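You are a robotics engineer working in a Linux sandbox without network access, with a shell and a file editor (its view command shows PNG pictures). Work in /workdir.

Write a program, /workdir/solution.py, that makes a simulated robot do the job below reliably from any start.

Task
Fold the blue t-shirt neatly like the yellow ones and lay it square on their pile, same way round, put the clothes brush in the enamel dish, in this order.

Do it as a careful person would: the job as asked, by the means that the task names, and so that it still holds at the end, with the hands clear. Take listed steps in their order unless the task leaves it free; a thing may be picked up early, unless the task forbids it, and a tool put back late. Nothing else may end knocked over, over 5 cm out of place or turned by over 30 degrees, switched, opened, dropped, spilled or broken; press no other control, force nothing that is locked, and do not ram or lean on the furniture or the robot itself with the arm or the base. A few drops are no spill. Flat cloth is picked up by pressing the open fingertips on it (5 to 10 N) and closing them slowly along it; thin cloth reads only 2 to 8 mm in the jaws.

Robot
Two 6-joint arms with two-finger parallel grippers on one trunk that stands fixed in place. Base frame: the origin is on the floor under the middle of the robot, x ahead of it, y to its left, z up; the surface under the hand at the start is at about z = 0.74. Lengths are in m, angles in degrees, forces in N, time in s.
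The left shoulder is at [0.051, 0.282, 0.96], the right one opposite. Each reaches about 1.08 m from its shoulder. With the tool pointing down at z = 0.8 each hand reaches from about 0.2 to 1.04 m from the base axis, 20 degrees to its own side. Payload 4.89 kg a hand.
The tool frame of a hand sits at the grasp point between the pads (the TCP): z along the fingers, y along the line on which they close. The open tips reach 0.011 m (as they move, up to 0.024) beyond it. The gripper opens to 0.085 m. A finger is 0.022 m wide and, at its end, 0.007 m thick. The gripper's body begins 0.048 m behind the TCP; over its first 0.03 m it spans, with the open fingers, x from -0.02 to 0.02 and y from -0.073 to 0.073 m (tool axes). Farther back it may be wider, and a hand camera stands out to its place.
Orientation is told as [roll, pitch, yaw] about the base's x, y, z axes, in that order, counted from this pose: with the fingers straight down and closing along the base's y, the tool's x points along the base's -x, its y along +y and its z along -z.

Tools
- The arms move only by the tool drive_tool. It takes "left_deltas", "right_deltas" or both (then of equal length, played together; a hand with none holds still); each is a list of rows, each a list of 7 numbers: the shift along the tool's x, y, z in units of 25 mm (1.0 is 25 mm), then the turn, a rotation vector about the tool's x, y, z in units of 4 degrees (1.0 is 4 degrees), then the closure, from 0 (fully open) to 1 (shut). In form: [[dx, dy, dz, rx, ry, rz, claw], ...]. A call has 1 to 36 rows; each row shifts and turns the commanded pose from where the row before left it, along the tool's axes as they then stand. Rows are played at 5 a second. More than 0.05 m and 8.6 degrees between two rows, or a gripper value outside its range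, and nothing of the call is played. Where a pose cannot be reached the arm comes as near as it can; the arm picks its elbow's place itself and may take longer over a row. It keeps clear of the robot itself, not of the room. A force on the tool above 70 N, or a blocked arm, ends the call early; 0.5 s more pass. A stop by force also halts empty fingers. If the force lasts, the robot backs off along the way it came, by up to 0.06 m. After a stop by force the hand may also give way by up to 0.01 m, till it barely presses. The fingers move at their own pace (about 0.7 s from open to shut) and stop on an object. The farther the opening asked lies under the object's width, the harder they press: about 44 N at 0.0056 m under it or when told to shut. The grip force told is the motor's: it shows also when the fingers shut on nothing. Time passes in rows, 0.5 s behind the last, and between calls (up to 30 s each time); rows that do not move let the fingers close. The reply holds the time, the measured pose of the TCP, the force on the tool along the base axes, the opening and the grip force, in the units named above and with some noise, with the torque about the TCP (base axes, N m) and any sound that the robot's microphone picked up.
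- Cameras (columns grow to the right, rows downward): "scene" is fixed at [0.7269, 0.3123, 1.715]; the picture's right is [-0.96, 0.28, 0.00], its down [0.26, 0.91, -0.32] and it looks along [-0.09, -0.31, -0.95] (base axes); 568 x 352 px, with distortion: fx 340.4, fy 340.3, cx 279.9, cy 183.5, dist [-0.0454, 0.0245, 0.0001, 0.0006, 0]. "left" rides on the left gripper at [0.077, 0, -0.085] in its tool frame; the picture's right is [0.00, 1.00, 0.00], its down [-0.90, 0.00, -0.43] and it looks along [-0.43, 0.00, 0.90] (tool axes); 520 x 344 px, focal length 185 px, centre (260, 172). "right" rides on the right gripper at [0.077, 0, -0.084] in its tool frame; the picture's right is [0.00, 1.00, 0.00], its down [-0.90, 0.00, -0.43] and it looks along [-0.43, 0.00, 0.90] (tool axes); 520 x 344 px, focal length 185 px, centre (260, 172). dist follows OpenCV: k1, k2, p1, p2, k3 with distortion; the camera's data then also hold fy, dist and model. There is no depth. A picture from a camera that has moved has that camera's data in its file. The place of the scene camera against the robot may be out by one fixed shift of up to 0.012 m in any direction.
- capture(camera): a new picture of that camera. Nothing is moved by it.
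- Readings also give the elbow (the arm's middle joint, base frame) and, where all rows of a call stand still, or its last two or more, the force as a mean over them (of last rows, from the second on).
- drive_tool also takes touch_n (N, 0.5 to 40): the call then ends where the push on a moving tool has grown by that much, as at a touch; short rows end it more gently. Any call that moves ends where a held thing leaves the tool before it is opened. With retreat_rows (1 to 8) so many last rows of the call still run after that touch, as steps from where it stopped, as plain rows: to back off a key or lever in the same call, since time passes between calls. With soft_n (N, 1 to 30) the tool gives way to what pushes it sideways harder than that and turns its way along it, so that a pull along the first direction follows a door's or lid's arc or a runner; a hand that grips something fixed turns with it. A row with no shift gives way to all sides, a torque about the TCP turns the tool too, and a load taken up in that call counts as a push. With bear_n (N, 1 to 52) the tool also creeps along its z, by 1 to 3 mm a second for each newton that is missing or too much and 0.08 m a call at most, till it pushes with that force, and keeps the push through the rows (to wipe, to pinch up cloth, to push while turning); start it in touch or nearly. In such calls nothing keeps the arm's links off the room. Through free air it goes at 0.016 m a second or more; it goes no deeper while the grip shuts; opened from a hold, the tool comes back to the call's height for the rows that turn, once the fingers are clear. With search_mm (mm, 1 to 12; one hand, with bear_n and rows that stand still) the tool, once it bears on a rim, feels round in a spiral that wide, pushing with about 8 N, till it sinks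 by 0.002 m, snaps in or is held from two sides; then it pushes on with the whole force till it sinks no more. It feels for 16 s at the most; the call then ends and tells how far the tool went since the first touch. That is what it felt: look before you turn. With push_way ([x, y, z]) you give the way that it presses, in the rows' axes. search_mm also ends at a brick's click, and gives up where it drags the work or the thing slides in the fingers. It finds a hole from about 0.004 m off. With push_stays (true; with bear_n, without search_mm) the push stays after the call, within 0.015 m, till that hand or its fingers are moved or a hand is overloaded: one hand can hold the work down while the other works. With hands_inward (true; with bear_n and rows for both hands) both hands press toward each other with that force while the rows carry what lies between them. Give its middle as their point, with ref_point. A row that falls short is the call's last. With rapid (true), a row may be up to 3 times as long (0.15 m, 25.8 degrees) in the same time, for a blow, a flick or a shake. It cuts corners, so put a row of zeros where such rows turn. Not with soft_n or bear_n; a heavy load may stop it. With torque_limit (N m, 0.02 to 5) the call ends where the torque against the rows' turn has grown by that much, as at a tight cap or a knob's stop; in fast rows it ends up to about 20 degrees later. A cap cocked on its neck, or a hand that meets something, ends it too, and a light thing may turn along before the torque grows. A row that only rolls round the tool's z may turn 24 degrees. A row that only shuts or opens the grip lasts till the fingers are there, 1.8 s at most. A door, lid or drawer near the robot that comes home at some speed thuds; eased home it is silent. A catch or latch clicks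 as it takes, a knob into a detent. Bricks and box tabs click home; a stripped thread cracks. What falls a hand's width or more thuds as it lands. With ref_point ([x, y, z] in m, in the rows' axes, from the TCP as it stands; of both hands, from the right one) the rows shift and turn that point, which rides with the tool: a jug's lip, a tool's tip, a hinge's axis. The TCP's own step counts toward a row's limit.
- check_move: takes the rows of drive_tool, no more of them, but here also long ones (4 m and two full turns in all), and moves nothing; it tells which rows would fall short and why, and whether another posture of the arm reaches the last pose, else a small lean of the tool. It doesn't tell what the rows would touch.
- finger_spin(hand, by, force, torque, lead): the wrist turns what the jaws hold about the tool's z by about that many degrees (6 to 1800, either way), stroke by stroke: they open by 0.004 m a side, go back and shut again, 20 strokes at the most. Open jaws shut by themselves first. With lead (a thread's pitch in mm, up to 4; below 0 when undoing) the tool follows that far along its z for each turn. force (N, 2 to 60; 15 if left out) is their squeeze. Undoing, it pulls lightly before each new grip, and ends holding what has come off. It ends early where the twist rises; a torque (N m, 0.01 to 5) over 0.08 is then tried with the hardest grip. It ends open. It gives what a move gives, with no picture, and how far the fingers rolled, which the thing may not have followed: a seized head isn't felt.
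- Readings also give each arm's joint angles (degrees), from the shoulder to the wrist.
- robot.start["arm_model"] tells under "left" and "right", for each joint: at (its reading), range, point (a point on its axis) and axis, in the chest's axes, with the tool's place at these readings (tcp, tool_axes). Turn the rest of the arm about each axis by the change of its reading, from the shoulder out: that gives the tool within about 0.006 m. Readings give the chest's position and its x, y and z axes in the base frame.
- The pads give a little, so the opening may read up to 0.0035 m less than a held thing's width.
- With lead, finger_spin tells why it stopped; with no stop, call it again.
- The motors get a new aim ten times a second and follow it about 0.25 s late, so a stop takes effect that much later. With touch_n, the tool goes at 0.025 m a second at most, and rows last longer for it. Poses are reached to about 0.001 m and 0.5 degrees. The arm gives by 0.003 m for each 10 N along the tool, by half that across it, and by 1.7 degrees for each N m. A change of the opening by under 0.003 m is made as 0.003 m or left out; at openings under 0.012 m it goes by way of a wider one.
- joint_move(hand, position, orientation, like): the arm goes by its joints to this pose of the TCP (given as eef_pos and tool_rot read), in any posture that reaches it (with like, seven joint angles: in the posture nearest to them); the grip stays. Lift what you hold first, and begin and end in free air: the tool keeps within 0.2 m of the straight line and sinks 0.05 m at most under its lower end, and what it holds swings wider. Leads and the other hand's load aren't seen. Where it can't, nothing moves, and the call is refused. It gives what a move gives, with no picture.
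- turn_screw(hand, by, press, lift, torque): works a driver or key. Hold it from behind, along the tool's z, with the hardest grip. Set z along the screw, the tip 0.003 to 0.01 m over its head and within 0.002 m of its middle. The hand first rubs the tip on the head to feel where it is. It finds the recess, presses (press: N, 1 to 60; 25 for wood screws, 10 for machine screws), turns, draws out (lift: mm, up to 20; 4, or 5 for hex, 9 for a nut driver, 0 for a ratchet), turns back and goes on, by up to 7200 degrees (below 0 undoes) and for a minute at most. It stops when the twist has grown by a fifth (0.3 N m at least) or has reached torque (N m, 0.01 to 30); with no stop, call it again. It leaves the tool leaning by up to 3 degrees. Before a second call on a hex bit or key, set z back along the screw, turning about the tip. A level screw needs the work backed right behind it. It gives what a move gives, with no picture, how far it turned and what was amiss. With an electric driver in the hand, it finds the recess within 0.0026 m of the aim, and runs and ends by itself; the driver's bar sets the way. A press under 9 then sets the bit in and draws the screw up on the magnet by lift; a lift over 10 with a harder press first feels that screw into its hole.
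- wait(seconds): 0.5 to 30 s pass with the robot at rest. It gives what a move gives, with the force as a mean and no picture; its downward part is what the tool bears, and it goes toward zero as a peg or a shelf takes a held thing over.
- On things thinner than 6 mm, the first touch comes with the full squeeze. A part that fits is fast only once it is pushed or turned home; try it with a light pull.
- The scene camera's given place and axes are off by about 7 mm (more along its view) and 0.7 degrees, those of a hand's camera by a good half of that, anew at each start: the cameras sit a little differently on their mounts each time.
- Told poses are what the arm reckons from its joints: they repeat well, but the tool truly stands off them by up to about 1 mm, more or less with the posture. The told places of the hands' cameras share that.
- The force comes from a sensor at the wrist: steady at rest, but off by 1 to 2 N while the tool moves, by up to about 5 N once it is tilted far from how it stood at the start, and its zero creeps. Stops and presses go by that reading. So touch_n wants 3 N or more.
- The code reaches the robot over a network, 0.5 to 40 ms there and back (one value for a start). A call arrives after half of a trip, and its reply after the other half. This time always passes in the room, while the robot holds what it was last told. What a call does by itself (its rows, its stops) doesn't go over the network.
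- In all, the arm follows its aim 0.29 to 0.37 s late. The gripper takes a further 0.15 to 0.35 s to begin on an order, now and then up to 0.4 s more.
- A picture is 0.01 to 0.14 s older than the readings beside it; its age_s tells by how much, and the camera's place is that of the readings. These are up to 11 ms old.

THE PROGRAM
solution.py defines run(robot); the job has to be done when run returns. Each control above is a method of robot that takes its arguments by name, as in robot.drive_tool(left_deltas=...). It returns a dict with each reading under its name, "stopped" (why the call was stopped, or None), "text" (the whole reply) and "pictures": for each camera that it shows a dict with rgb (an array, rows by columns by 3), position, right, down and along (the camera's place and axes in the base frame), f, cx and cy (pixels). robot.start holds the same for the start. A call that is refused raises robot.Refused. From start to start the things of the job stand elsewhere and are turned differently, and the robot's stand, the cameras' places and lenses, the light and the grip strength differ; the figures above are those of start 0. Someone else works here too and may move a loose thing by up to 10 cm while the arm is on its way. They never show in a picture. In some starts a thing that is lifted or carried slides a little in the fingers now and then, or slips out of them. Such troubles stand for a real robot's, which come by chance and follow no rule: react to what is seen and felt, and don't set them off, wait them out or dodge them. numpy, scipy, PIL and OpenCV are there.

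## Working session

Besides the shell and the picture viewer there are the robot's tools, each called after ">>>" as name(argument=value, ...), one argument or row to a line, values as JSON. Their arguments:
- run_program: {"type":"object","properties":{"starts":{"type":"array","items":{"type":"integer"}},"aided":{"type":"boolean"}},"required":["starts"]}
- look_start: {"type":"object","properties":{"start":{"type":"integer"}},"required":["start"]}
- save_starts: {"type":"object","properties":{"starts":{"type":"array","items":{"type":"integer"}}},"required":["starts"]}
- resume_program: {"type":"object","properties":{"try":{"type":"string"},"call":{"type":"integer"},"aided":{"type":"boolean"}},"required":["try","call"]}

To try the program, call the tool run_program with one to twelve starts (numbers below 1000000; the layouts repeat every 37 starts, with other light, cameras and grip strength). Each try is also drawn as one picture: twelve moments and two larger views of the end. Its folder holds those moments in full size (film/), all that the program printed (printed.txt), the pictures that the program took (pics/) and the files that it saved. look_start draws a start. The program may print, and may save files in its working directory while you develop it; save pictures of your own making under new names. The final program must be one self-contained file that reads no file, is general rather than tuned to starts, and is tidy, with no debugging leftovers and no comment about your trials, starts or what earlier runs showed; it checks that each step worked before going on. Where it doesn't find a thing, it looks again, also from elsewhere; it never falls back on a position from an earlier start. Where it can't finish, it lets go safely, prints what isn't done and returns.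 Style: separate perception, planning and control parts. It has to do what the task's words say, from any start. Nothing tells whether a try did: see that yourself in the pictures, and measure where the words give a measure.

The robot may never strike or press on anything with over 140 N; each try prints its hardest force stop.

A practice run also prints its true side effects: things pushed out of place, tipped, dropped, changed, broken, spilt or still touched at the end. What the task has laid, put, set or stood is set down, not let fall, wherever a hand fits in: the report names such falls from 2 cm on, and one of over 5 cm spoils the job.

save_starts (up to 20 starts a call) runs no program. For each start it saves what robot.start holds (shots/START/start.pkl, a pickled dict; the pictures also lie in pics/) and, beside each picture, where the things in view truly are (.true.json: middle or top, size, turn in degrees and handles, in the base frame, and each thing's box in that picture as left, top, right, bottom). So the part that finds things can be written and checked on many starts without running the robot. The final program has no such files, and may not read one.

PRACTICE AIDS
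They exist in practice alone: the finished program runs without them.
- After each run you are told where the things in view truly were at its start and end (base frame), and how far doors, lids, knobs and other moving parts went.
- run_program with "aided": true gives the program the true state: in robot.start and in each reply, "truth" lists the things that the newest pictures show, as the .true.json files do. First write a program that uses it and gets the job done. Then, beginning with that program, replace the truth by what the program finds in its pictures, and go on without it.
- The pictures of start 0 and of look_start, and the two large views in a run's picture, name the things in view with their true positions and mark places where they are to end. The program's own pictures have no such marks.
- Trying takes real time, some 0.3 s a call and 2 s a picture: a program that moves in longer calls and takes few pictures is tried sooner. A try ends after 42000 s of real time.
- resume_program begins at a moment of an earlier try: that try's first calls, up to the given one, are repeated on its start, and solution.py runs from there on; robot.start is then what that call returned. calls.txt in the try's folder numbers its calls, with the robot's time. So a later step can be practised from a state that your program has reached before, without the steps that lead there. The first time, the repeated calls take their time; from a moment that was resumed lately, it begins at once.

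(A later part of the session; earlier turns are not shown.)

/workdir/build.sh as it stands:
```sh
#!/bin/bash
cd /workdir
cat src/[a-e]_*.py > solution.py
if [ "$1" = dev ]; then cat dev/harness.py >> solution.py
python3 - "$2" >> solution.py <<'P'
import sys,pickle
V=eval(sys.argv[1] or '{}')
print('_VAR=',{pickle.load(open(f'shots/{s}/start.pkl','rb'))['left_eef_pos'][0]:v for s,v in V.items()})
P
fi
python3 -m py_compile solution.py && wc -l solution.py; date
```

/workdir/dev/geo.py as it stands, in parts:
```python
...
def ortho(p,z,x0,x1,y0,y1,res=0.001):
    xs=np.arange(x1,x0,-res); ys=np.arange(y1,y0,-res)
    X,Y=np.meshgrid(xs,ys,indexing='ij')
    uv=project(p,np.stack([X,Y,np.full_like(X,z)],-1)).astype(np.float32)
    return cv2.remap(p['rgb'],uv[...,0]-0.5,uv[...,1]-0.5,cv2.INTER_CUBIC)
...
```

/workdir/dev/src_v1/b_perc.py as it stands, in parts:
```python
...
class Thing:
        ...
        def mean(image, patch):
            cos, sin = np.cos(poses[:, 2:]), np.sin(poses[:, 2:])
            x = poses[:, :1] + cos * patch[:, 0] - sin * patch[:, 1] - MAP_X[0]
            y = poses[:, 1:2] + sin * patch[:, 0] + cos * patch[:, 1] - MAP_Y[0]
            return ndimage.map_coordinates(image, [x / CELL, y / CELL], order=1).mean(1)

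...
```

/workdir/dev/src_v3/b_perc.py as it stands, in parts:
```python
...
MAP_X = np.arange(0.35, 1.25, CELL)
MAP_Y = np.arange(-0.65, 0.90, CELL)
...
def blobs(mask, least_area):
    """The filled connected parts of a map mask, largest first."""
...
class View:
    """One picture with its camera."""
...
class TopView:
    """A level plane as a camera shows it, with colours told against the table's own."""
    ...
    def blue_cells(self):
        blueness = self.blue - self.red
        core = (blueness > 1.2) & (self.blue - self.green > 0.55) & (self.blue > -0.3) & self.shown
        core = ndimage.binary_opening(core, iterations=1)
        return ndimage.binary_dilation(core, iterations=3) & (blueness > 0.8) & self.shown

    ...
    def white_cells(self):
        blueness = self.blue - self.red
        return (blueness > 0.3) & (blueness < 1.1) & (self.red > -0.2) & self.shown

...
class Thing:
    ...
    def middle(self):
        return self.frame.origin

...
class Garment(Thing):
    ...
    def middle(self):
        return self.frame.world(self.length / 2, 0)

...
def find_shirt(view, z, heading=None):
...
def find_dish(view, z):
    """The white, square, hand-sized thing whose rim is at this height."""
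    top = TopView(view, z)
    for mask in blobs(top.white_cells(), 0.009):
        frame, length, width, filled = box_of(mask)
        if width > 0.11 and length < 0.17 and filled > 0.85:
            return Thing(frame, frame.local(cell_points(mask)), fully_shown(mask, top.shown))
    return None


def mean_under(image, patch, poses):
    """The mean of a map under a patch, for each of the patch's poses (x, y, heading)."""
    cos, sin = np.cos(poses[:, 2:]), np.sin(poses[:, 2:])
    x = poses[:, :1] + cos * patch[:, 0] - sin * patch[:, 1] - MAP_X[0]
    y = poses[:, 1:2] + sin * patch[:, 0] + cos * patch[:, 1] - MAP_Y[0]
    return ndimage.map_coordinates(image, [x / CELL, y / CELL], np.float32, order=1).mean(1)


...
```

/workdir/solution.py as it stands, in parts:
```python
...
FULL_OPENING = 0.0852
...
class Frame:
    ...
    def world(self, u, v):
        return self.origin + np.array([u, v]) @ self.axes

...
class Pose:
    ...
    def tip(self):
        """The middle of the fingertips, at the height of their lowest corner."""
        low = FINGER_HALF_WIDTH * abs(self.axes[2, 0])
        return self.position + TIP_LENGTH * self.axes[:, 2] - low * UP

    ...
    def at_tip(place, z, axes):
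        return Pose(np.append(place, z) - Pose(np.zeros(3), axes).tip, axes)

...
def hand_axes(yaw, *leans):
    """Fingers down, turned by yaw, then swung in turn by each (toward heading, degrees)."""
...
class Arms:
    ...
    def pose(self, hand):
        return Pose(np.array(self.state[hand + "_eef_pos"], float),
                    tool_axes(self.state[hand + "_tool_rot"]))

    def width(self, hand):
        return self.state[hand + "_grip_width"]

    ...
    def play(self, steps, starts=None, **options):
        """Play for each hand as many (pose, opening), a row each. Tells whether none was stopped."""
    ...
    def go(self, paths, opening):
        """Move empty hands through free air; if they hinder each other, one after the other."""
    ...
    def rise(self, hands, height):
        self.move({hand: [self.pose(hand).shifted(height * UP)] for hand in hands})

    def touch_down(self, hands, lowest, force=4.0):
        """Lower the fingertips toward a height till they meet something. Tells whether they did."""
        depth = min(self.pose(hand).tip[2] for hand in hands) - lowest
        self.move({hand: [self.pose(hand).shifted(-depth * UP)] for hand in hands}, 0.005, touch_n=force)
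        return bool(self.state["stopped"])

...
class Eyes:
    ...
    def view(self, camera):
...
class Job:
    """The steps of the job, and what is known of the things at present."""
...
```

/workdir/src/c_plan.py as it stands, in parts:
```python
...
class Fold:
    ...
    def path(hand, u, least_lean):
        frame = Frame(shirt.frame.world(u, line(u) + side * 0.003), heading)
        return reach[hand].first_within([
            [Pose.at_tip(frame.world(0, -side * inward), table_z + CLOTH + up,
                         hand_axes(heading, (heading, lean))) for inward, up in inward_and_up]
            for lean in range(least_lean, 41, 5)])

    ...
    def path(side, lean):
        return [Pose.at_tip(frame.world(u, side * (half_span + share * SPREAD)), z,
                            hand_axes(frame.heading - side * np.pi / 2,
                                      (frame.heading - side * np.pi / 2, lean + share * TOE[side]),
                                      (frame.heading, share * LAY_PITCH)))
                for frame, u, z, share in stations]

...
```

View /workdir/view/m.png

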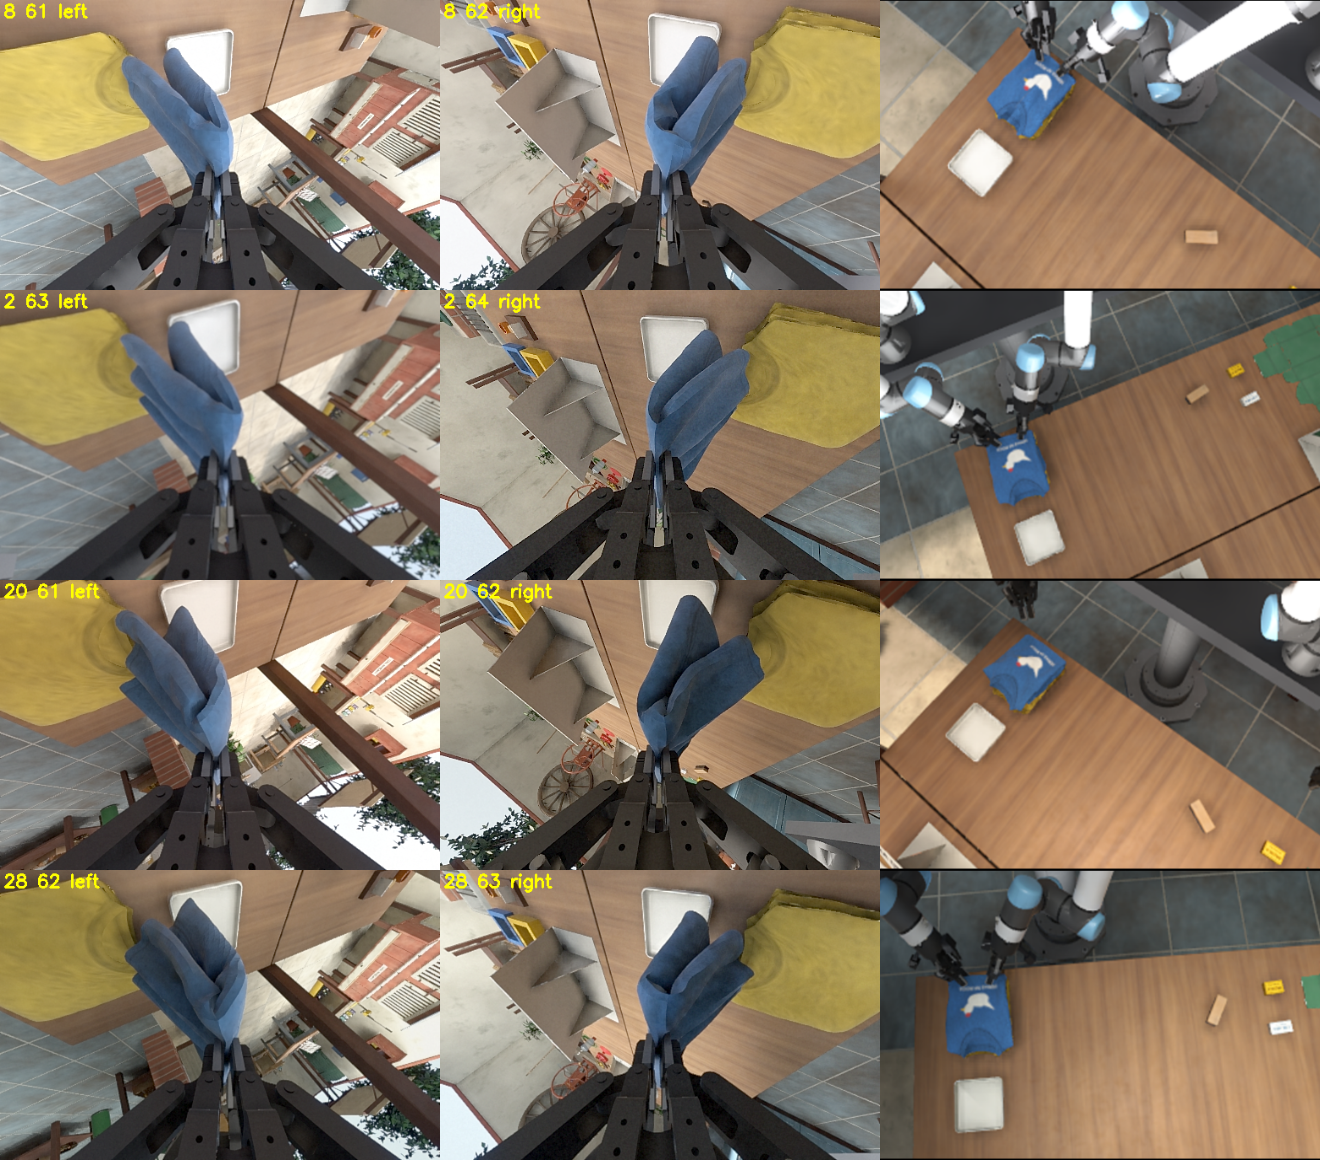

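```bash
cd /workdir && cat > dev/half.py <<'E'
import sys,re,glob,numpy as np
for run in sys.argv[1:]:
  for d in sorted(glob.glob(f'/workdir/runs/{run}_*'),key=lambda d:int(re.findall(r'\d+',d)[-1])):
    L=open(d+'/log.txt').read().split('\n')
    i=[k for k,l in enumerate(L) if 'bear_n' in l][-1]
    rows=[l for l in L[i:] if l.startswith('#')][:5]
    out=[]
    for l in rows:
        m=re.findall(r'[lr]\[(\S+), (\S+), (\S+)\] F\[(\S+), (\S+), (\S+)\] w(\S+)',l); a=np.array(m,float)
        out.append(f"Fy{a[0,4]:5.1f},{a[1,4]:5.1f} w{1e3*a[0,6]:4.1f},{1e3*a[1,6]:4.1f}")
    pk=[l for l in L if l.startswith('== packet')][0]
    lk=[l for l in L if l.startswith('== look')][-1]
    hd=[float(x) for x in re.findall(r'hd=(\S+)',lk)]; h=float(re.findall(r'hd=(\S+)',pk)[0])
    print(d.split('start')[-1].rjust(2),' | '.join(out[:4]),'strip-pile %.1f'%(hd[0]-hd[1]),'skew %.1f'%(h-hd[1]),pk[pk.rindex('['):],re.findall(r'ws=(\[.*?\])',lk)[0])
E
python3 dev/half.py 012 013
```

```text
 0 Fy -1.1, -0.7 w 6.5, 7.2 | Fy -1.5,  0.5 w 4.8, 6.7 | Fy -2.6,  0.4 w 4.8, 6.7 | Fy -3.0,  0.0 w 4.8, 6.7 strip-pile -2.2 skew 0.3 [  7.  11. -11.  10.] [196, 194, 192, 184, 182]
 1 Fy -1.0,  1.1 w 7.9, 8.4 | Fy -3.0,  3.5 w 7.7, 7.9 | Fy -3.3,  3.9 w 7.7, 7.9 | Fy -3.3,  2.9 w 7.7, 7.9 strip-pile -9.8 skew 7.0 [ 4. -2. -4. 12.] [190, 178, 170, 162, 160]
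 5 Fy  1.1, -0.2 w 6.5, 6.8 | Fy -1.9,  1.7 w 6.1, 6.8 | Fy -3.2,  1.4 w 6.1, 6.5 | Fy -2.9,  0.7 w 6.1, 6.5 strip-pile -1.5 skew -0.8 [-0.  6. -9. -0.] [191, 181, 174, 166, 166]
 7 Fy -1.0,  1.2 w 6.4, 6.1 | Fy -3.4,  3.2 w 6.1, 5.8 | Fy -2.5,  5.3 w 6.1, 5.1 | Fy -2.1,  4.3 w 6.1, 5.1 strip-pile -6.2 skew 2.0 [-1.  0. -5. 10.] [192, 184, 176, 170, 168]
12 Fy  0.1,  1.9 w 6.0, 6.4 | Fy -0.6,  1.4 w 5.3, 6.4 | Fy -1.0,  3.7 w 4.8, 6.0 | Fy -1.6,  3.4 w 4.8, 6.0 strip-pile -5.9 skew 2.1 [-2. -2. -3.  6.] [196, 194, 186, 178, 178]
22 Fy  0.0, -0.7 w 6.8, 7.2 | Fy -2.1,  1.2 w 6.8, 6.4 | Fy -4.4,  4.8 w 6.4, 6.4 | Fy -5.8,  5.8 w 6.4, 6.4 strip-pile -0.2 skew -1.1 [-1. -4. -4. -6.] [182, 176, 170, 160, 160]
23 Fy -0.3, -0.7 w 7.3, 7.3 | Fy -0.6,  0.4 w 6.5, 6.7 | Fy  2.8, -0.5 w 6.5, 6.7 | Fy  2.6, -0.4 w 6.5, 6.7 strip-pile -1.3 skew 3.2 [-0.  6. -1. 13.] [202, 194, 190, 178, 176]
26 Fy -1.3,  0.3 w 6.6, 7.4 | Fy -2.0,  0.7 w 6.6, 7.0 | Fy  0.7, -1.2 w 6.2, 6.6 | Fy  0.7, -1.2 w 6.2, 6.6 strip-pile -5.6 skew -1.0 [-3.  4. -3.  7.] [190, 180, 172, 164, 164]
29 Fy  0.0,  1.9 w 4.7, 6.8 | Fy -2.4,  2.3 w 4.0, 6.5 | Fy -0.3, -0.4 w 3.6, 6.1 | Fy -0.4, -0.6 w 3.6, 6.1 strip-pile -4.7 skew 3.7 [-4. -1. -6. 16.] [178, 178, 172, 162, 158]
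32 Fy -1.4,  1.3 w 7.2, 6.8 | Fy -0.9,  1.0 w 6.8, 6.5 | Fy -3.7,  2.8 w 6.8, 5.9 | Fy -3.1,  1.2 w 6.8, 5.9 strip-pile -2.7 skew -4.0 [ 0. 14. -4.  8.] [192, 180, 170, 162, 158]
35 Fy -0.3,  0.1 w 8.0, 6.7 | Fy -0.5,  0.2 w 7.7, 6.4 | Fy  1.3, -0.3 w 7.0, 6.1 | Fy  0.8,  0.2 w 7.0, 6.1 strip-pile -7.0 skew 1.5 [-3.  7.  0. 17.] [186, 178, 170, 164, 162]
36 Fy  0.3,  0.5 w 6.0, 8.0 | Fy -1.6,  1.5 w 5.2, 7.6 | Fy  0.1,  0.1 w 5.2, 7.2 | Fy -0.4,  0.6 w 5.2, 7.2 strip-pile 0.6 skew 5.9 [-3. -9. -6. 14.] [192, 176, 168, 160, 156]
 2 Fy -0.5, -0.2 w 6.7, 6.7 | Fy -1.3,  0.9 w 6.7, 6.7 | Fy -4.1,  1.9 w 6.4, 6.4 | Fy -5.8,  3.6 w 6.4, 6.4 strip-pile 3.5 skew -2.2 [-4.  3. -1. -1.] [184, 178, 174, 170, 168]
 3 Fy  0.0,  0.5 w 7.6, 8.0 | Fy -1.1,  2.2 w 6.9, 7.6 | Fy -2.3,  3.4 w 6.4, 7.1 | Fy -0.6,  2.3 w 6.4, 7.1 strip-pile -0.3 skew -2.0 [-5.  7. -3.  2.] [182, 182, 180, 176, 180]
 8 Fy  1.8,  0.0 w 5.9, 5.9 | Fy -0.8,  2.2 w 5.9, 5.9 | Fy -2.8,  5.8 w 5.1, 5.9 | Fy -4.2,  6.4 w 5.1, 5.9 strip-pile -3.7 skew -3.5 [-1. -2. -8. -4.] [180, 176, 170, 168, 172]
 9 Fy  1.5,  0.6 w 6.4, 4.4 | Fy -0.7,  1.0 w 6.4, 4.0 | Fy -3.5,  5.5 w 6.0, 4.0 | Fy -5.0,  6.3 w 6.0, 4.0 strip-pile -7.1 skew -1.8 [-2. 10. -5.  4.] [188, 186, 184, 180, 182]
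10 Fy  0.9,  0.7 w 6.4, 5.9 | Fy -1.2,  1.9 w 5.9, 5.9 | Fy -3.5,  4.0 w 5.9, 5.9 | Fy -4.0,  4.7 w 5.9, 5.9 strip-pile 5.3 skew -1.4 [-2.  9. -4. -5.] [186, 180, 180, 174, 174]
13 Fy  0.5,  0.3 w 6.0, 6.0 | Fy -1.5,  2.2 w 6.0, 6.0 | Fy -4.7,  7.7 w 5.6, 5.6 | Fy -6.3,  7.7 w 5.6, 5.6 strip-pile 4.3 skew 1.9 [-5. -1. -5.  3.] [182, 178, 178, 176, 182]
14 Fy -0.1, -0.2 w 5.9, 6.3 | Fy -1.3,  1.5 w 5.9, 6.3 | Fy -4.2,  4.2 w 5.6, 5.9 | Fy -4.8,  4.8 w 5.6, 5.9 strip-pile -3.1 skew 0.8 [-5. 14. -2.  5.] [190, 184, 176, 174, 170]
18 Fy -0.7, -1.8 w 6.4, 7.7 | Fy -1.3,  1.8 w 6.4, 7.2 | Fy -4.0,  2.7 w 6.1, 6.7 | Fy -4.1,  2.5 w 6.1, 6.7 strip-pile -4.9 skew -1.2 [-4.  6. -2.  0.] [194, 182, 176, 172, 170]
19 Fy -2.2,  1.3 w 6.3, 7.3 | Fy -1.8,  1.0 w 6.3, 6.6 | Fy -3.7,  3.9 w 5.9, 6.6 | Fy -4.6,  4.0 w 5.9, 6.6 strip-pile -5.9 skew 4.1 [-3.  1. -3.  9.] [186, 186, 180, 174, 174]
20 Fy -0.1, -0.4 w 6.5, 5.7 | Fy -1.7,  1.1 w 6.1, 5.7 | Fy -6.4,  4.1 w 4.9, 5.3 | Fy -9.1,  6.2 w 4.9, 5.3 strip-pile 1.1 skew -6.6 [-8. 16. -4. -4.] [172, 172, 170, 168, 178]
28 Fy  0.4,  0.4 w 6.0, 6.0 | Fy -1.9,  1.6 w 5.6, 6.0 | Fy -4.1,  3.2 w 5.6, 5.6 | Fy -6.5,  5.8 w 5.6, 5.6 strip-pile -0.2 skew 0.2 [-4.  3. -4.  1.] [178, 174, 172, 168, 171]
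34 Fy -0.7,  2.1 w 7.2, 7.2 | Fy -0.7,  2.7 w 6.7, 6.4 | Fy -2.5,  7.0 w 6.4, 6.1 | Fy -3.2,  6.9 w 6.4, 6.1 strip-pile -1.8 skew -5.0 [-1. 13. -8.  0.] [182, 180, 176, 176, 186]
```

```bash
cd /workdir && cat > dev/neck.py <<'E'
import sys,re,glob,ast,numpy as np,json,cv2
sys.path.insert(0,'.'); import solution as S
def load(f):
    p=json.load(open(f[:-4]+'.json')); p['rgb']=cv2.imread(f)[...,::-1]; return p
def tips(g):
    u,v=g.patch.T
    vs=np.arange(-.08,.081,.002); top=np.array([u[abs(v-x)<.002].max() if (abs(v-x)<.002).any() else 0 for x in vs])
    near=(u>g.length-.07)&(u<g.length-.03)
    from scipy.ndimage import gaussian_filter1d as G
    t=G(top,1)
    # the two tips: best pair 95..125 mm apart
    best=max(((t[i]+t[j]-t[i+5:j-5].mean()*0,vs[i],vs[j]) for i in range(len(vs)) for j in range(i+48,min(i+58,len(vs)))))
    return (best[1]+best[2])/2, v[near].max(), v[near].min()
for run in sys.argv[1:]:
  for d in sorted(glob.glob(f'/workdir/runs/{run}_*'),key=lambda d:int(re.findall(r'\d+',d)[-1])):
    L=open(d+'/log.txt').read()
    fs=[f for f in sorted(glob.glob(d+'/pics/*_left.png'))[1:] if json.load(open(f[:-4]+'.json'))['position'][2]>1.18]
    g=S.find_shirt(S.View(load(fs[-1]),True),.745,0.)
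    c,l,r=tips(g)
    t=[ast.literal_eval(x) for x in re.findall(r'truth blue (.*)',L)]
    s=''
    if t:
        n=np.array(t[-1]['neck'][:2]); k=np.array(t[-1]['corners'])[:,:2]; k=k[np.argsort(k[:,0])]
        a,b=k[:2].mean(0),k[2:].mean(0); e=(b-a)/np.linalg.norm(b-a); s='packet neck off %.0f'%(1e3*np.cross(e,n-a))
    print(d.split('start')[-1].rjust(2),'strip: left %.0f right %.0f off %.0f'%(1e3*(l-c),1e3*(c-r),1e3*(c-(l+r)/2)),s,re.findall(r"TAPER': (\{.*?\})",L[:300]))
E
python3 dev/neck.py 013 012 2>&1 | grep -v -i -e warn -e cross
```

```text
 2 strip: left 77 right 94 off 8 packet neck off 8 ['{1: 0.009, -1: 0.005}']
 3 strip: left 78 right 101 off 12 packet neck off 9 ['{1: 0.003, -1: 0.001}']
 8 strip: left 69 right 103 off 17 packet neck off 5 ['{1: 0.009, -1: 0.005}']
 9 strip: left 84 right 100 off 8 packet neck off 3 ['{1: 0.005, -1: 0.003}']
10 strip: left 89 right 89 off -0 packet neck off -2 ['{1: 0.009, -1: 0.005}']
13 strip: left 88 right 98 off 5 packet neck off 2 ['{1: 0.003, -1: 0.001}']
14 strip: left 83 right 94 off 5 packet neck off -5 ['{1: 0.009, -1: 0.005}']
18 strip: left 81 right 92 off 6 packet neck off 12 ['{1: 0.005, -1: 0.003}']
19 strip: left 85 right 91 off 3 packet neck off -5 ['{1: 0.005, -1: 0.003}']
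20 strip: left 76 right 102 off 13 packet neck off 9 ['{1: 0.003, -1: 0.001}']
28 strip: left 85 right 91 off 3 packet neck off -1 ['{1: 0.009, -1: 0.005}']
34 strip: left 81 right 108 off 14 packet neck off 15 ['{1: 0.003, -1: 0.001}']
 0 strip: left 94 right 92 off -1 packet neck off -10 []
 1 strip: left 71 right 91 off 10 packet neck off 9 []
 5 strip: left 79 right 89 off 5 packet neck off 10 []
 7 strip: left 78 right 92 off 7 packet neck off -2 []
12 strip: left 79 right 101 off 11 packet neck off 5 []
22 strip: left 82 right 81 off -0 packet neck off -3 []
23 strip: left 73 right 104 off 16 packet neck off 14 []
26 strip: left 70 right 96 off 13 packet neck off 9 []
29 strip: left 66 right 93 off 14 packet neck off -3 []
32 strip: left 75 right 84 off 5 packet neck off 6 []
35 strip: left 69 right 94 off 13 packet neck off 11 []
36 strip: left 71 right 87 off 8 packet neck off 3 []
```

```bash
cd /workdir && cat > dev/t_ridge.py <<'E'
import sys,re,glob,numpy as np,json,cv2
sys.path.insert(0,'.'); import solution as S
from scipy import ndimage
def load(f):
    p=json.load(open(f[:-4]+'.json')); p['rgb']=cv2.imread(f)[...,::-1]; return p
def packet_view(d):
    for f in sorted(glob.glob(d+'/pics/*_right.png')):
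        p=load(f)
        if abs(p['position'][2]-1.12)<.03 and p['position'][1]<0.02:
            v=S.View(p,True); g=S.find_shirt(v,.796,0.)
            if g and g.length<.3 and g.whole and abs(g.middle[1]-p['position'][1])<.05: return v,g
def ridge(v,g):
    top=S.TopView(v,.805)
    u,w=np.meshgrid(np.arange(0.0,g.length,S.CELL),np.arange(-.1,.1,S.CELL),indexing='ij')
    P=g.frame.origin+np.stack([u,w],-1)@g.frame.axes
    c=[(P[...,0]-S.MAP_X[0])/S.CELL,(P[...,1]-S.MAP_Y[0])/S.CELL]
    shade=ndimage.map_coordinates((top.blue+top.green)/2,c,order=1)
    blue=ndimage.map_coordinates(ndimage.binary_erosion(top.blue_cells()&(top.blue-top.red>1.2),iterations=3).astype(float),c,order=1)>.99
    grad=np.zeros_like(shade); grad[:,1:-1]=shade[:,2:]-shade[:,:-2]
    grad=ndimage.gaussian_filter(grad*blue,(0,.7))
    m=ndimage.median_filter(grad,size=(25,1))
    inner=np.abs(w)<.045
    return np.abs(m*inner).max(), shade, m
if __name__=='__main__':
  R=[]
  for run in sys.argv[1:]:
    for d in sorted(glob.glob(f'/workdir/runs/{run}_*')):
        r=packet_view(d)
        if r: s,shade,m=ridge(*r); R.append((s,d.split('/')[-1],shade,m))
  R.sort(key=lambda r:-r[0]); print([(round(float(r[0]),3),r[1]) for r in R[:14]],len(R))
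  ims=[]
  for s,n,shade,m in R[:16]:
    a=np.zeros((125,100)); a[:min(125,len(shade))]=shade[:125]-np.median(shade); a=cv2.resize(np.clip(128+300*a[::-1,::-1],0,255).astype(np.uint8),None,fx=2,fy=2)
    cv2.putText(a,n.replace('start','')+' %.2f'%s,(2,14),0,.5,255,1); ims.append(a)
  while len(ims)%8: ims.append(0*ims[0])
  cv2.imwrite('view/m.png',np.vstack([np.hstack(ims[k:k+8]) for k in range(0,len(ims),8)]))
E
python3 dev/t_ridge.py 008 009 010 012 013
```

```text
[(0.083, '013_start8'), (0.058, '009_start7'), (0.056, '009_start2'), (0.049, '010_start4'), (0.049, '009_start10'), (0.045, '013_start13'), (0.044, '012_start0'), (0.041, '013_start20'), (0.04, '009_start9'), (0.04, '012_start12'), (0.039, '008_start9'), (0.037, '012_start1'), (0.037, '010_start16'), (0.036, '013_start9')] 57
```

View /workdir/view/m.png

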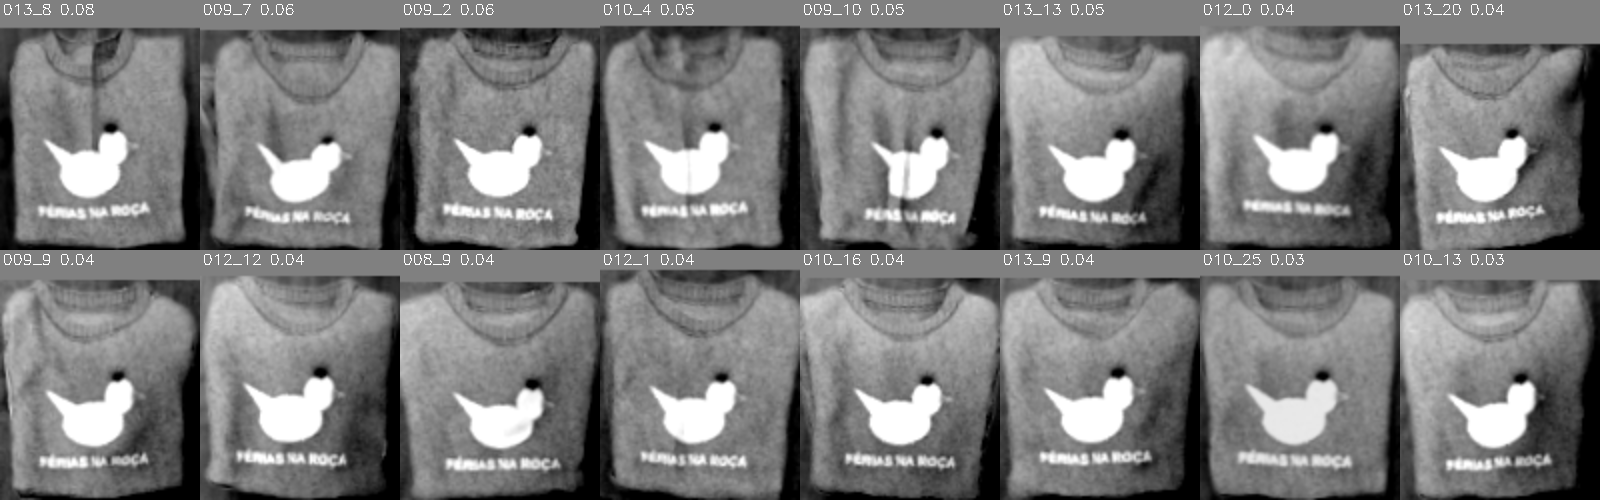

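```bash
cd /workdir && sed -n '50,62p' runs/013_start8/calls.txt | cut -c1-150; cp -r src dev/src_v4
python3 - <<'E'
import re
s=open('/workdir/src/b_perc.py').read()
s=s.replace("""    for mask in blobs(top.white_cells(), 0.009):
""","""    for mask in blobs(ndimage.binary_closing(top.white_cells(), iterations=3), 0.009):
""").replace("length < 0.17 and filled > 0.85","length < 0.17 and filled > 0.88")
open('/workdir/src/b_perc.py','w').write(s)
E
cat > dev/e_smooth.py <<'E'

def run(robot):
    st=dict(robot.start); st.update(_EXTRA); 
    class R:
        start=st; Refused=robot.Refused
        def __getattr__(s,k): return getattr(robot,k)
    job=Job(R()); A=job.arms; job.pile_z=.781; job.table_z=.741
    def look():
        g=find_shirt(job.eyes.view('right'),.796,0.); p=g.patch
        print('packet',g.frame.origin.round(3),np.degrees(g.frame.heading).round(1),g.length.round(3),[int(1e3*np.ptp(p[abs(p[:,0]-u*g.length)<.004,1])) for u in (.08,.3,.5,.7,.88)]); return g
    home=A.pose('right'); g=look()
    for back,o0,o1,F in PASSES:
        axes=hand_axes(g.frame.heading); place=g.frame.world(g.length-back,0)
        A.go({'right':[Pose.at_tip(place,.781+.055,axes)]},o0)
        A.touch_down(['right'],.781,3.0); print('touch',A.pose('right').tip.round(4),A.state['right_force'])
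        p=A.pose('right')
        A.play({'right':[(p,o) for o in [o0,*np.linspace(o0,o1,7),o1]]},{'right':p},bear_n=F); print('spread',A.pose('right').tip.round(4),A.state['right_force'],A.width('right'))
        A.rise(['right'],.05); A.go({'right':[home]},FULL_OPENING); g=look()
E
mk() { cat src/[a-e]_*.py $1 > solution.py; python3 - >> solution.py <<'P'
import pickle
s=pickle.load(open('/workdir/shots/8/start.pkl','rb'))
print('_EXTRA=',{k:s[k] for k in('arm_model','chest position')})
P
echo "$2" >> solution.py; python3 -m py_compile solution.py; }
declare -f mk > dev/mk.sh
mk dev/e_smooth.py "PASSES=[(.06,.05,.08,3.0)]"; tail -c 300 solution.py
```

```text
50 72.0 s capture
51 72.0 s capture
52 76.3 s drive_tool
53 78.8 s drive_tool
54 80.2 s drive_tool
55 84.3 s drive_tool
56 87.5 s drive_tool
57 87.5 s capture
58 87.7 s capture
59 90.4 s drive_tool
60 90.4 s capture
61 94.1 s drive_tool
62 96.8 s drive_tool
7, -0.1627, -0.0003], [0.0003, 0.0002, -1.0]], 'slides': [False, False, False, False, False, False, False], 'tcp': [0.5911, -0.1966, 0.073], 'tool_axes': [[-1.0, -0.0001, -0.0003], [-0.0001, 1.0, 0.0002], [0.0003, 0.0002, -1.0]]}}, 'chest position': [0.0, 0.0001, 0.9601]}
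PASSES=[(.06,.05,.08,3.0)]
```

>>> resume_program(
  try="013_start8",
  call=57,
  aided=true,
)

```text
start 8: the program ran to its end; ended at 98 s after 7 calls; force stops 0; side effects: none; picture: runs/014_start8/film.png
truly, at the start (base frame, m): blue t-shirt middle [0.776, 0.14, 0.742], its own corners (two of the hem, then the upper outer ends) [[0.545, 0.307, 0.742], [0.545, -0.026, 0.742], [0.891, -0.112, 0.743], [0.891, 0.392, 0.743]], the middle of its top edge [0.979, 0.14, 0.742], 100% lying open; clothes brush middle [0.675, 0.376, 0.755], turned -144.0 degrees; enamel dish top [0.9, -0.24, 0.744], turned -90.0 degrees; folded yellow t-shirt middle [0.661, -0.239, 0.771], turned -89.0 degrees; folded yellow t-shirt middle [0.671, -0.247, 0.75], turned -92.0 degrees; enamel dish middle [0.9, -0.24, 0.75], turned -90.0 degrees; peanut sweet middle [0.64, 0.675, 0.749], turned -87.0 degrees
truly, at the end (base frame, m): blue t-shirt middle [0.651, -0.241, 0.796], its own corners (two of the hem, then the upper outer ends) [[0.73, -0.208, 0.783], [0.726, -0.25, 0.792], [0.71, -0.204, 0.797], [0.685, -0.293, 0.797]], the middle of its top edge [0.77, -0.234, 0.797], 26% lying open; clothes brush middle [0.675, 0.376, 0.755], turned -144.0 degrees; enamel dish top [0.9, -0.24, 0.744], turned -90.0 degrees; folded yellow t-shirt middle [0.661, -0.239, 0.771], turned -89.0 degrees; folded yellow t-shirt middle [0.671, -0.247, 0.75], turned -92.0 degrees; peanut sweet middle [0.64, 0.675, 0.749], turned -87.0 degrees; coconut bar middle [0.76, 0.675, 0.749], turned -87.0 degrees; enamel dish middle [0.9, -0.24, 0.75], turned -90.0 degrees; green mailer right inner wall middle [0.661, 0.803, 0.741], turned to 0.0 degrees (shut 90.0, open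 0.0); green mailer right wall top middle [0.661, 0.835, 0.741], turned to 0.0 degrees (shut 90.0, open 0.0); green mailer right outer wall middle [0.661, 0.867, 0.741], turned to -0.0 degrees (shut 90.0, open 0.0)
truly, parts that move: green mailer right inner wall turns from 90 (shut) to 0 (open) degrees: 0 at the start, 0 to 0 on the way, 0 at the end; green mailer right wall top turns from 90 (shut) to 0 (open) degrees: 0 at the start, 0 to 0 on the way, 0 at the end; green mailer right outer wall turns from 90 (shut) to 0 (open) degrees: -0 at the start, -0 to -0 on the way, -0 at the end
packet [ 0.548 -0.232] -2.3 0.221 [170, 170, 174, 174, 166]
touch [ 0.7099 -0.2369  0.7922] [-0.4, 0.0, 2.5]
spread [ 0.7095 -0.2371  0.7871] [0.1, -0.3, 0.5] 0.0805
packet [ 0.548 -0.232] -2.8 0.223 [172, 170, 176, 180, 172]
```

```bash
cd /workdir; cat > dev/seq.py <<'E'
import sys,cv2,numpy as np,glob,json
sys.path.insert(0,'dev'); from geo import *; from pk import pic
# seq.py DIR.. : orthos of the packet in all right pictures from over the pile
ims=[]
for d in sys.argv[1:]:
  for f in sorted(glob.glob(f'/workdir/runs/{d}/pics/*_right.png')):
    p=pic(f)
    if abs(p['position'][2]-1.12)<.03:
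        ox,oy=p['position'][0]-.035,p['position'][1]
        o=ortho(p,0.80,ox-.05,ox+.27,oy-.16,oy+.16,0.0008)
        if ((o[...,0].astype(int)-o[...,2])>30).mean()>.25:
            o=o[:400,:400].copy(); cv2.putText(o,d+' '+f.split('/')[-1][:3],(4,20),0,0.6,(0,255,255),2); ims.append(o)
cols=min(4,len(ims))
while len(ims)%cols: ims.append(np.zeros_like(ims[0]))
cv2.imwrite('/workdir/view/m.png',np.vstack([np.hstack(ims[k:k+cols]) for k in range(0,len(ims),cols)]))
E
ls runs/014_start8/pics | tail; python3 dev/seq.py 014_start8
```

```text
071_right.json
071_right.png
072_right.json
072_right.png
080_right.json
080_right.png
```

View /workdir/view/m.png

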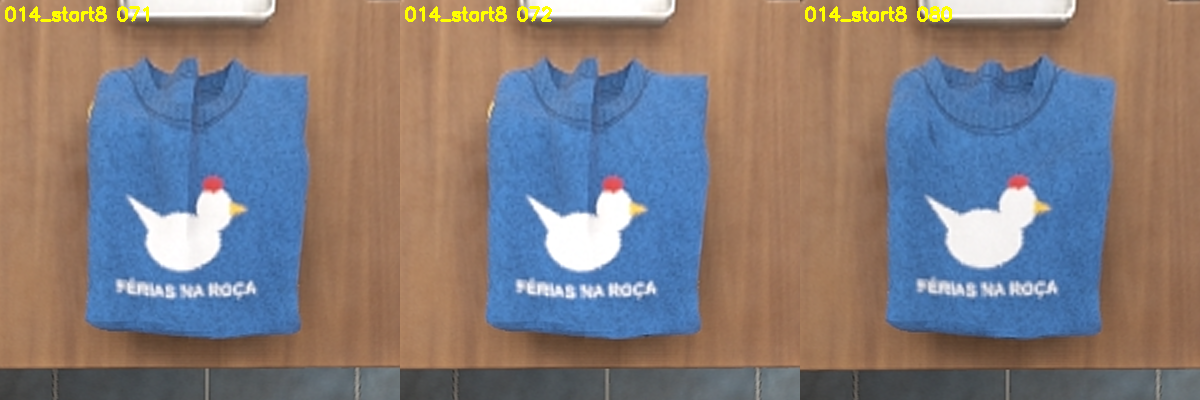

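```bash
cd /workdir && . dev/mk.sh && mk dev/e_smooth.py "PASSES=[(.04,.045,.075,4.0),(.04,.045,.075,4.0),(.11,.045,.075,4.0)]"
```

```text
(no output)
```

>>> resume_program(
  try="013_start8",
  call=57,
)

```text
start 8: the program ran to its end; ended at 119 s after 19 calls; force stops 0; side effects: none; picture: runs/015_start8/film.png
truly, at the start (base frame, m): blue t-shirt middle [0.776, 0.14, 0.742], its own corners (two of the hem, then the upper outer ends) [[0.545, 0.307, 0.742], [0.545, -0.026, 0.742], [0.891, -0.112, 0.743], [0.891, 0.392, 0.743]], the middle of its top edge [0.979, 0.14, 0.742], 100% lying open; clothes brush middle [0.675, 0.376, 0.755], turned -144.0 degrees; enamel dish top [0.9, -0.24, 0.744], turned -90.0 degrees; folded yellow t-shirt middle [0.661, -0.239, 0.771], turned -89.0 degrees; folded yellow t-shirt middle [0.671, -0.247, 0.75], turned -92.0 degrees; enamel dish middle [0.9, -0.24, 0.75], turned -90.0 degrees; peanut sweet middle [0.64, 0.675, 0.749], turned -87.0 degrees
truly, at the end (base frame, m): blue t-shirt middle [0.651, -0.242, 0.796], its own corners (two of the hem, then the upper outer ends) [[0.73, -0.209, 0.783], [0.725, -0.252, 0.789], [0.71, -0.206, 0.8], [0.684, -0.297, 0.797]], the middle of its top edge [0.77, -0.236, 0.796], 26% lying open; clothes brush middle [0.675, 0.376, 0.755], turned -144.0 degrees; enamel dish top [0.9, -0.24, 0.744], turned -90.0 degrees; folded yellow t-shirt middle [0.661, -0.239, 0.771], turned -89.0 degrees; folded yellow t-shirt middle [0.671, -0.247, 0.75], turned -92.0 degrees; peanut sweet middle [0.64, 0.675, 0.749], turned -87.0 degrees; coconut bar middle [0.76, 0.675, 0.749], turned -87.0 degrees; enamel dish middle [0.9, -0.24, 0.75], turned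 -90.0 degrees; green mailer right inner wall middle [0.661, 0.803, 0.741], turned to 0.0 degrees (shut 90.0, open 0.0); green mailer right wall top middle [0.661, 0.835, 0.741], turned to 0.0 degrees (shut 90.0, open 0.0); green mailer right front ear middle [0.579, 0.876, 0.741], turned to -0.0 degrees (shut 90.0, open 0.0); green mailer right outer wall middle [0.661, 0.867, 0.741], turned to -0.0 degrees (shut 90.0, open 0.0)
truly, parts that move: green mailer right inner wall turns from 90 (shut) to 0 (open) degrees: 0 at the start, 0 to 0 on the way, 0 at the end; green mailer right wall top turns from 90 (shut) to 0 (open) degrees: 0 at the start, 0 to 0 on the way, 0 at the end; green mailer right front ear turns from 90 (shut) to 0 (open) degrees: -0 at the start, -0 to -0 on the way, -0 at the end; green mailer right outer wall turns from 90 (shut) to 0 (open) degrees: -0 at the start, -0 to -0 on the way, -0 at the end
packet [ 0.548 -0.232] -2.3 0.221 [172, 170, 174, 174, 166]
touch [ 0.7298 -0.2384  0.7924] [0.5, -0.1, 0.2]
spread [ 0.7298 -0.2378  0.7829] [-0.2, -0.2, 2.0] 0.0753
packet [ 0.549 -0.232] -2.8 0.221 [170, 170, 176, 180, 172]
touch [ 0.7302 -0.2407  0.7884] [-0.2, -0.4, 2.3]
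spread [ 0.7304 -0.2399  0.7832] [0.4, 0.2, 1.3] 0.0745
packet [ 0.549 -0.232] -4.1 0.221 [170, 170, 174, 180, 174]
touch [ 0.6605 -0.239   0.7923] [0.4, -0.2, 1.9]
spread [ 0.66   -0.2388  0.7851] [0.1, 0.7, 2.2] 0.0756
packet [ 0.55  -0.231] -6.3 0.223 [171, 169, 173, 179, 172]
```

```bash
cd /workdir; python3 dev/seq.py 015_start8
```

```text
(no output)
```

View /workdir/view/m.png

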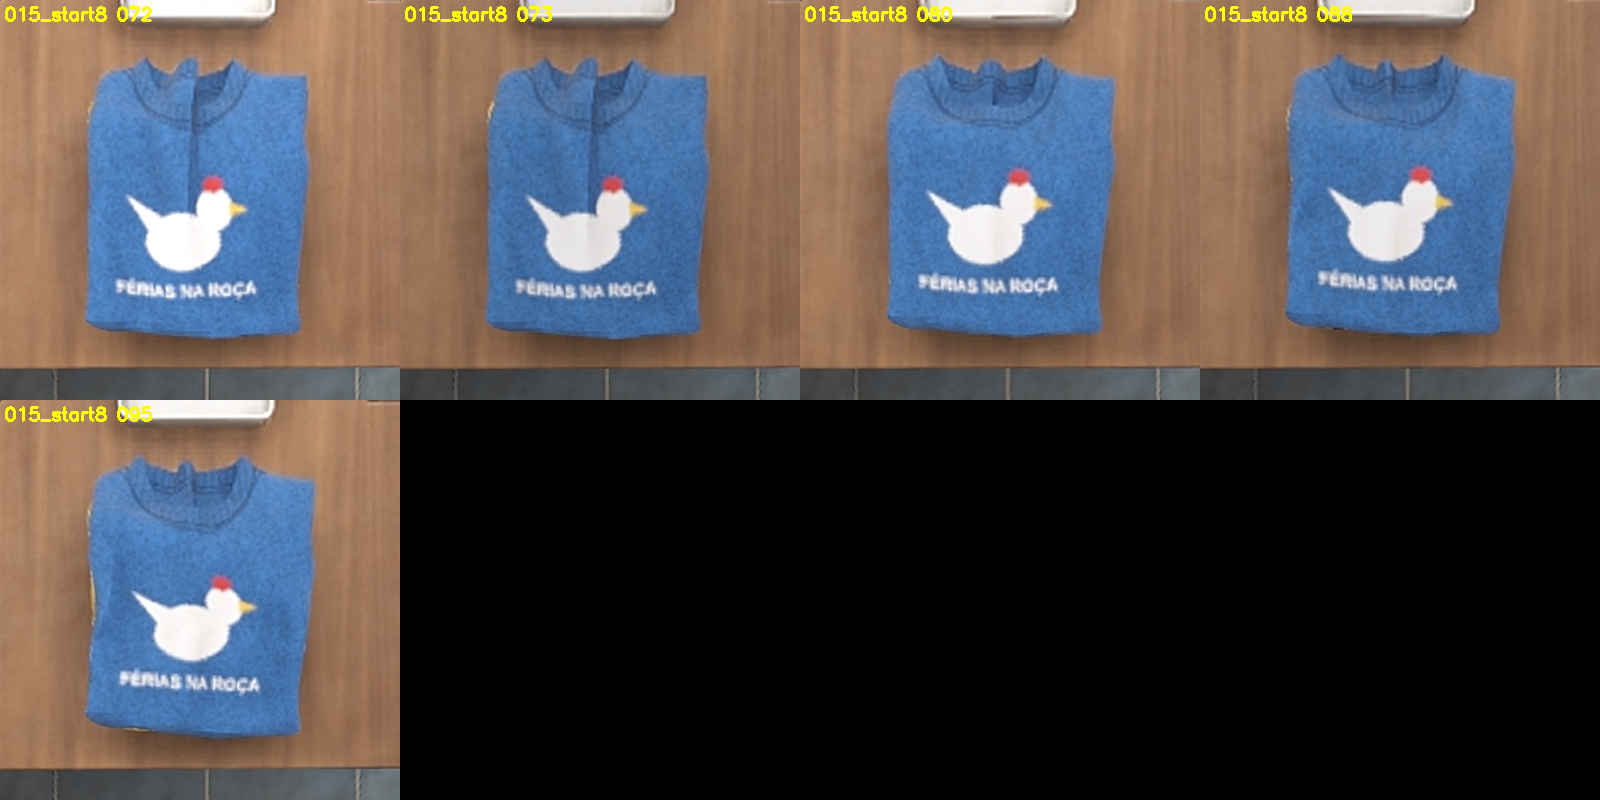

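```bash
cd /workdir && ./build.sh final >/dev/null && cat > dev/t_ridge2.py <<'E'
import sys,glob,numpy as np,pickle,os
sys.path.insert(0,'.'); sys.path.insert(0,'dev'); import solution as S
from t_ridge import *
def ridge2(v,g,lo,hi,span,half=.03):
    top=S.TopView(v,.80)
    shade=(top.blue+top.green)/2
    line=np.column_stack([np.arange(g.length-hi,g.length-lo,S.CELL),np.zeros(len(np.arange(g.length-hi,g.length-lo,S.CELL)))])
    vs=np.arange(-half,half+.001,S.CELL)
    poses=np.array([[*g.frame.world(0,x),g.frame.heading] for x in vs])
    prof=S.mean_under(shade,line,poses)
    return np.abs(prof[span:]-prof[:-span]).max(), prof
P=[]
for run in ('008','009','010','012','013'):
    for d in sorted(glob.glob(f'/workdir/runs/{run}_*')):
        r=packet_view(d)
        if r: P.append((d.split('/')[-1].replace('start',''),r))
for lo,hi,span in((.06,.085,3),(.055,.09,3),(.01,.085,3),(.02,.085,3),(.02,.085,2),(.02,.085,4)):
    R=sorted([(round(float(ridge2(*r,lo,hi,span)[0]),3),n) for n,r in P],reverse=True)
    print(lo,hi,span,R[:7],R[len(R)//2][0])
E
python3 dev/t_ridge2.py
```

```text
0.06 0.085 3 [(0.114, '013_8'), (0.11, '008_11'), (0.07, '009_7'), (0.069, '013_20'), (0.06, '013_34'), (0.06, '010_4'), (0.06, '009_11')] 0.039
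0.055 0.09 3 [(0.126, '013_8'), (0.112, '013_20'), (0.103, '008_11'), (0.072, '009_11'), (0.061, '010_4'), (0.055, '010_20'), (0.055, '009_7')] 0.038
0.01 0.085 3 [(0.202, '013_8'), (0.074, '010_4'), (0.051, '008_11'), (0.049, '010_20'), (0.042, '012_36'), (0.039, '009_10'), (0.038, '013_2')] 0.027
0.02 0.085 3 [(0.195, '013_8'), (0.068, '010_4'), (0.06, '008_11'), (0.048, '010_20'), (0.042, '013_2'), (0.039, '008_0'), (0.037, '013_20')] 0.027
0.02 0.085 2 [(0.161, '013_8'), (0.051, '010_4'), (0.046, '010_20'), (0.044, '008_11'), (0.036, '013_2'), (0.032, '013_20'), (0.031, '009_7')] 0.025
0.02 0.085 4 [(0.194, '013_8'), (0.083, '010_4'), (0.067, '008_11'), (0.044, '013_20'), (0.042, '008_7'), (0.041, '010_20'), (0.04, '013_2')] 0.029
```

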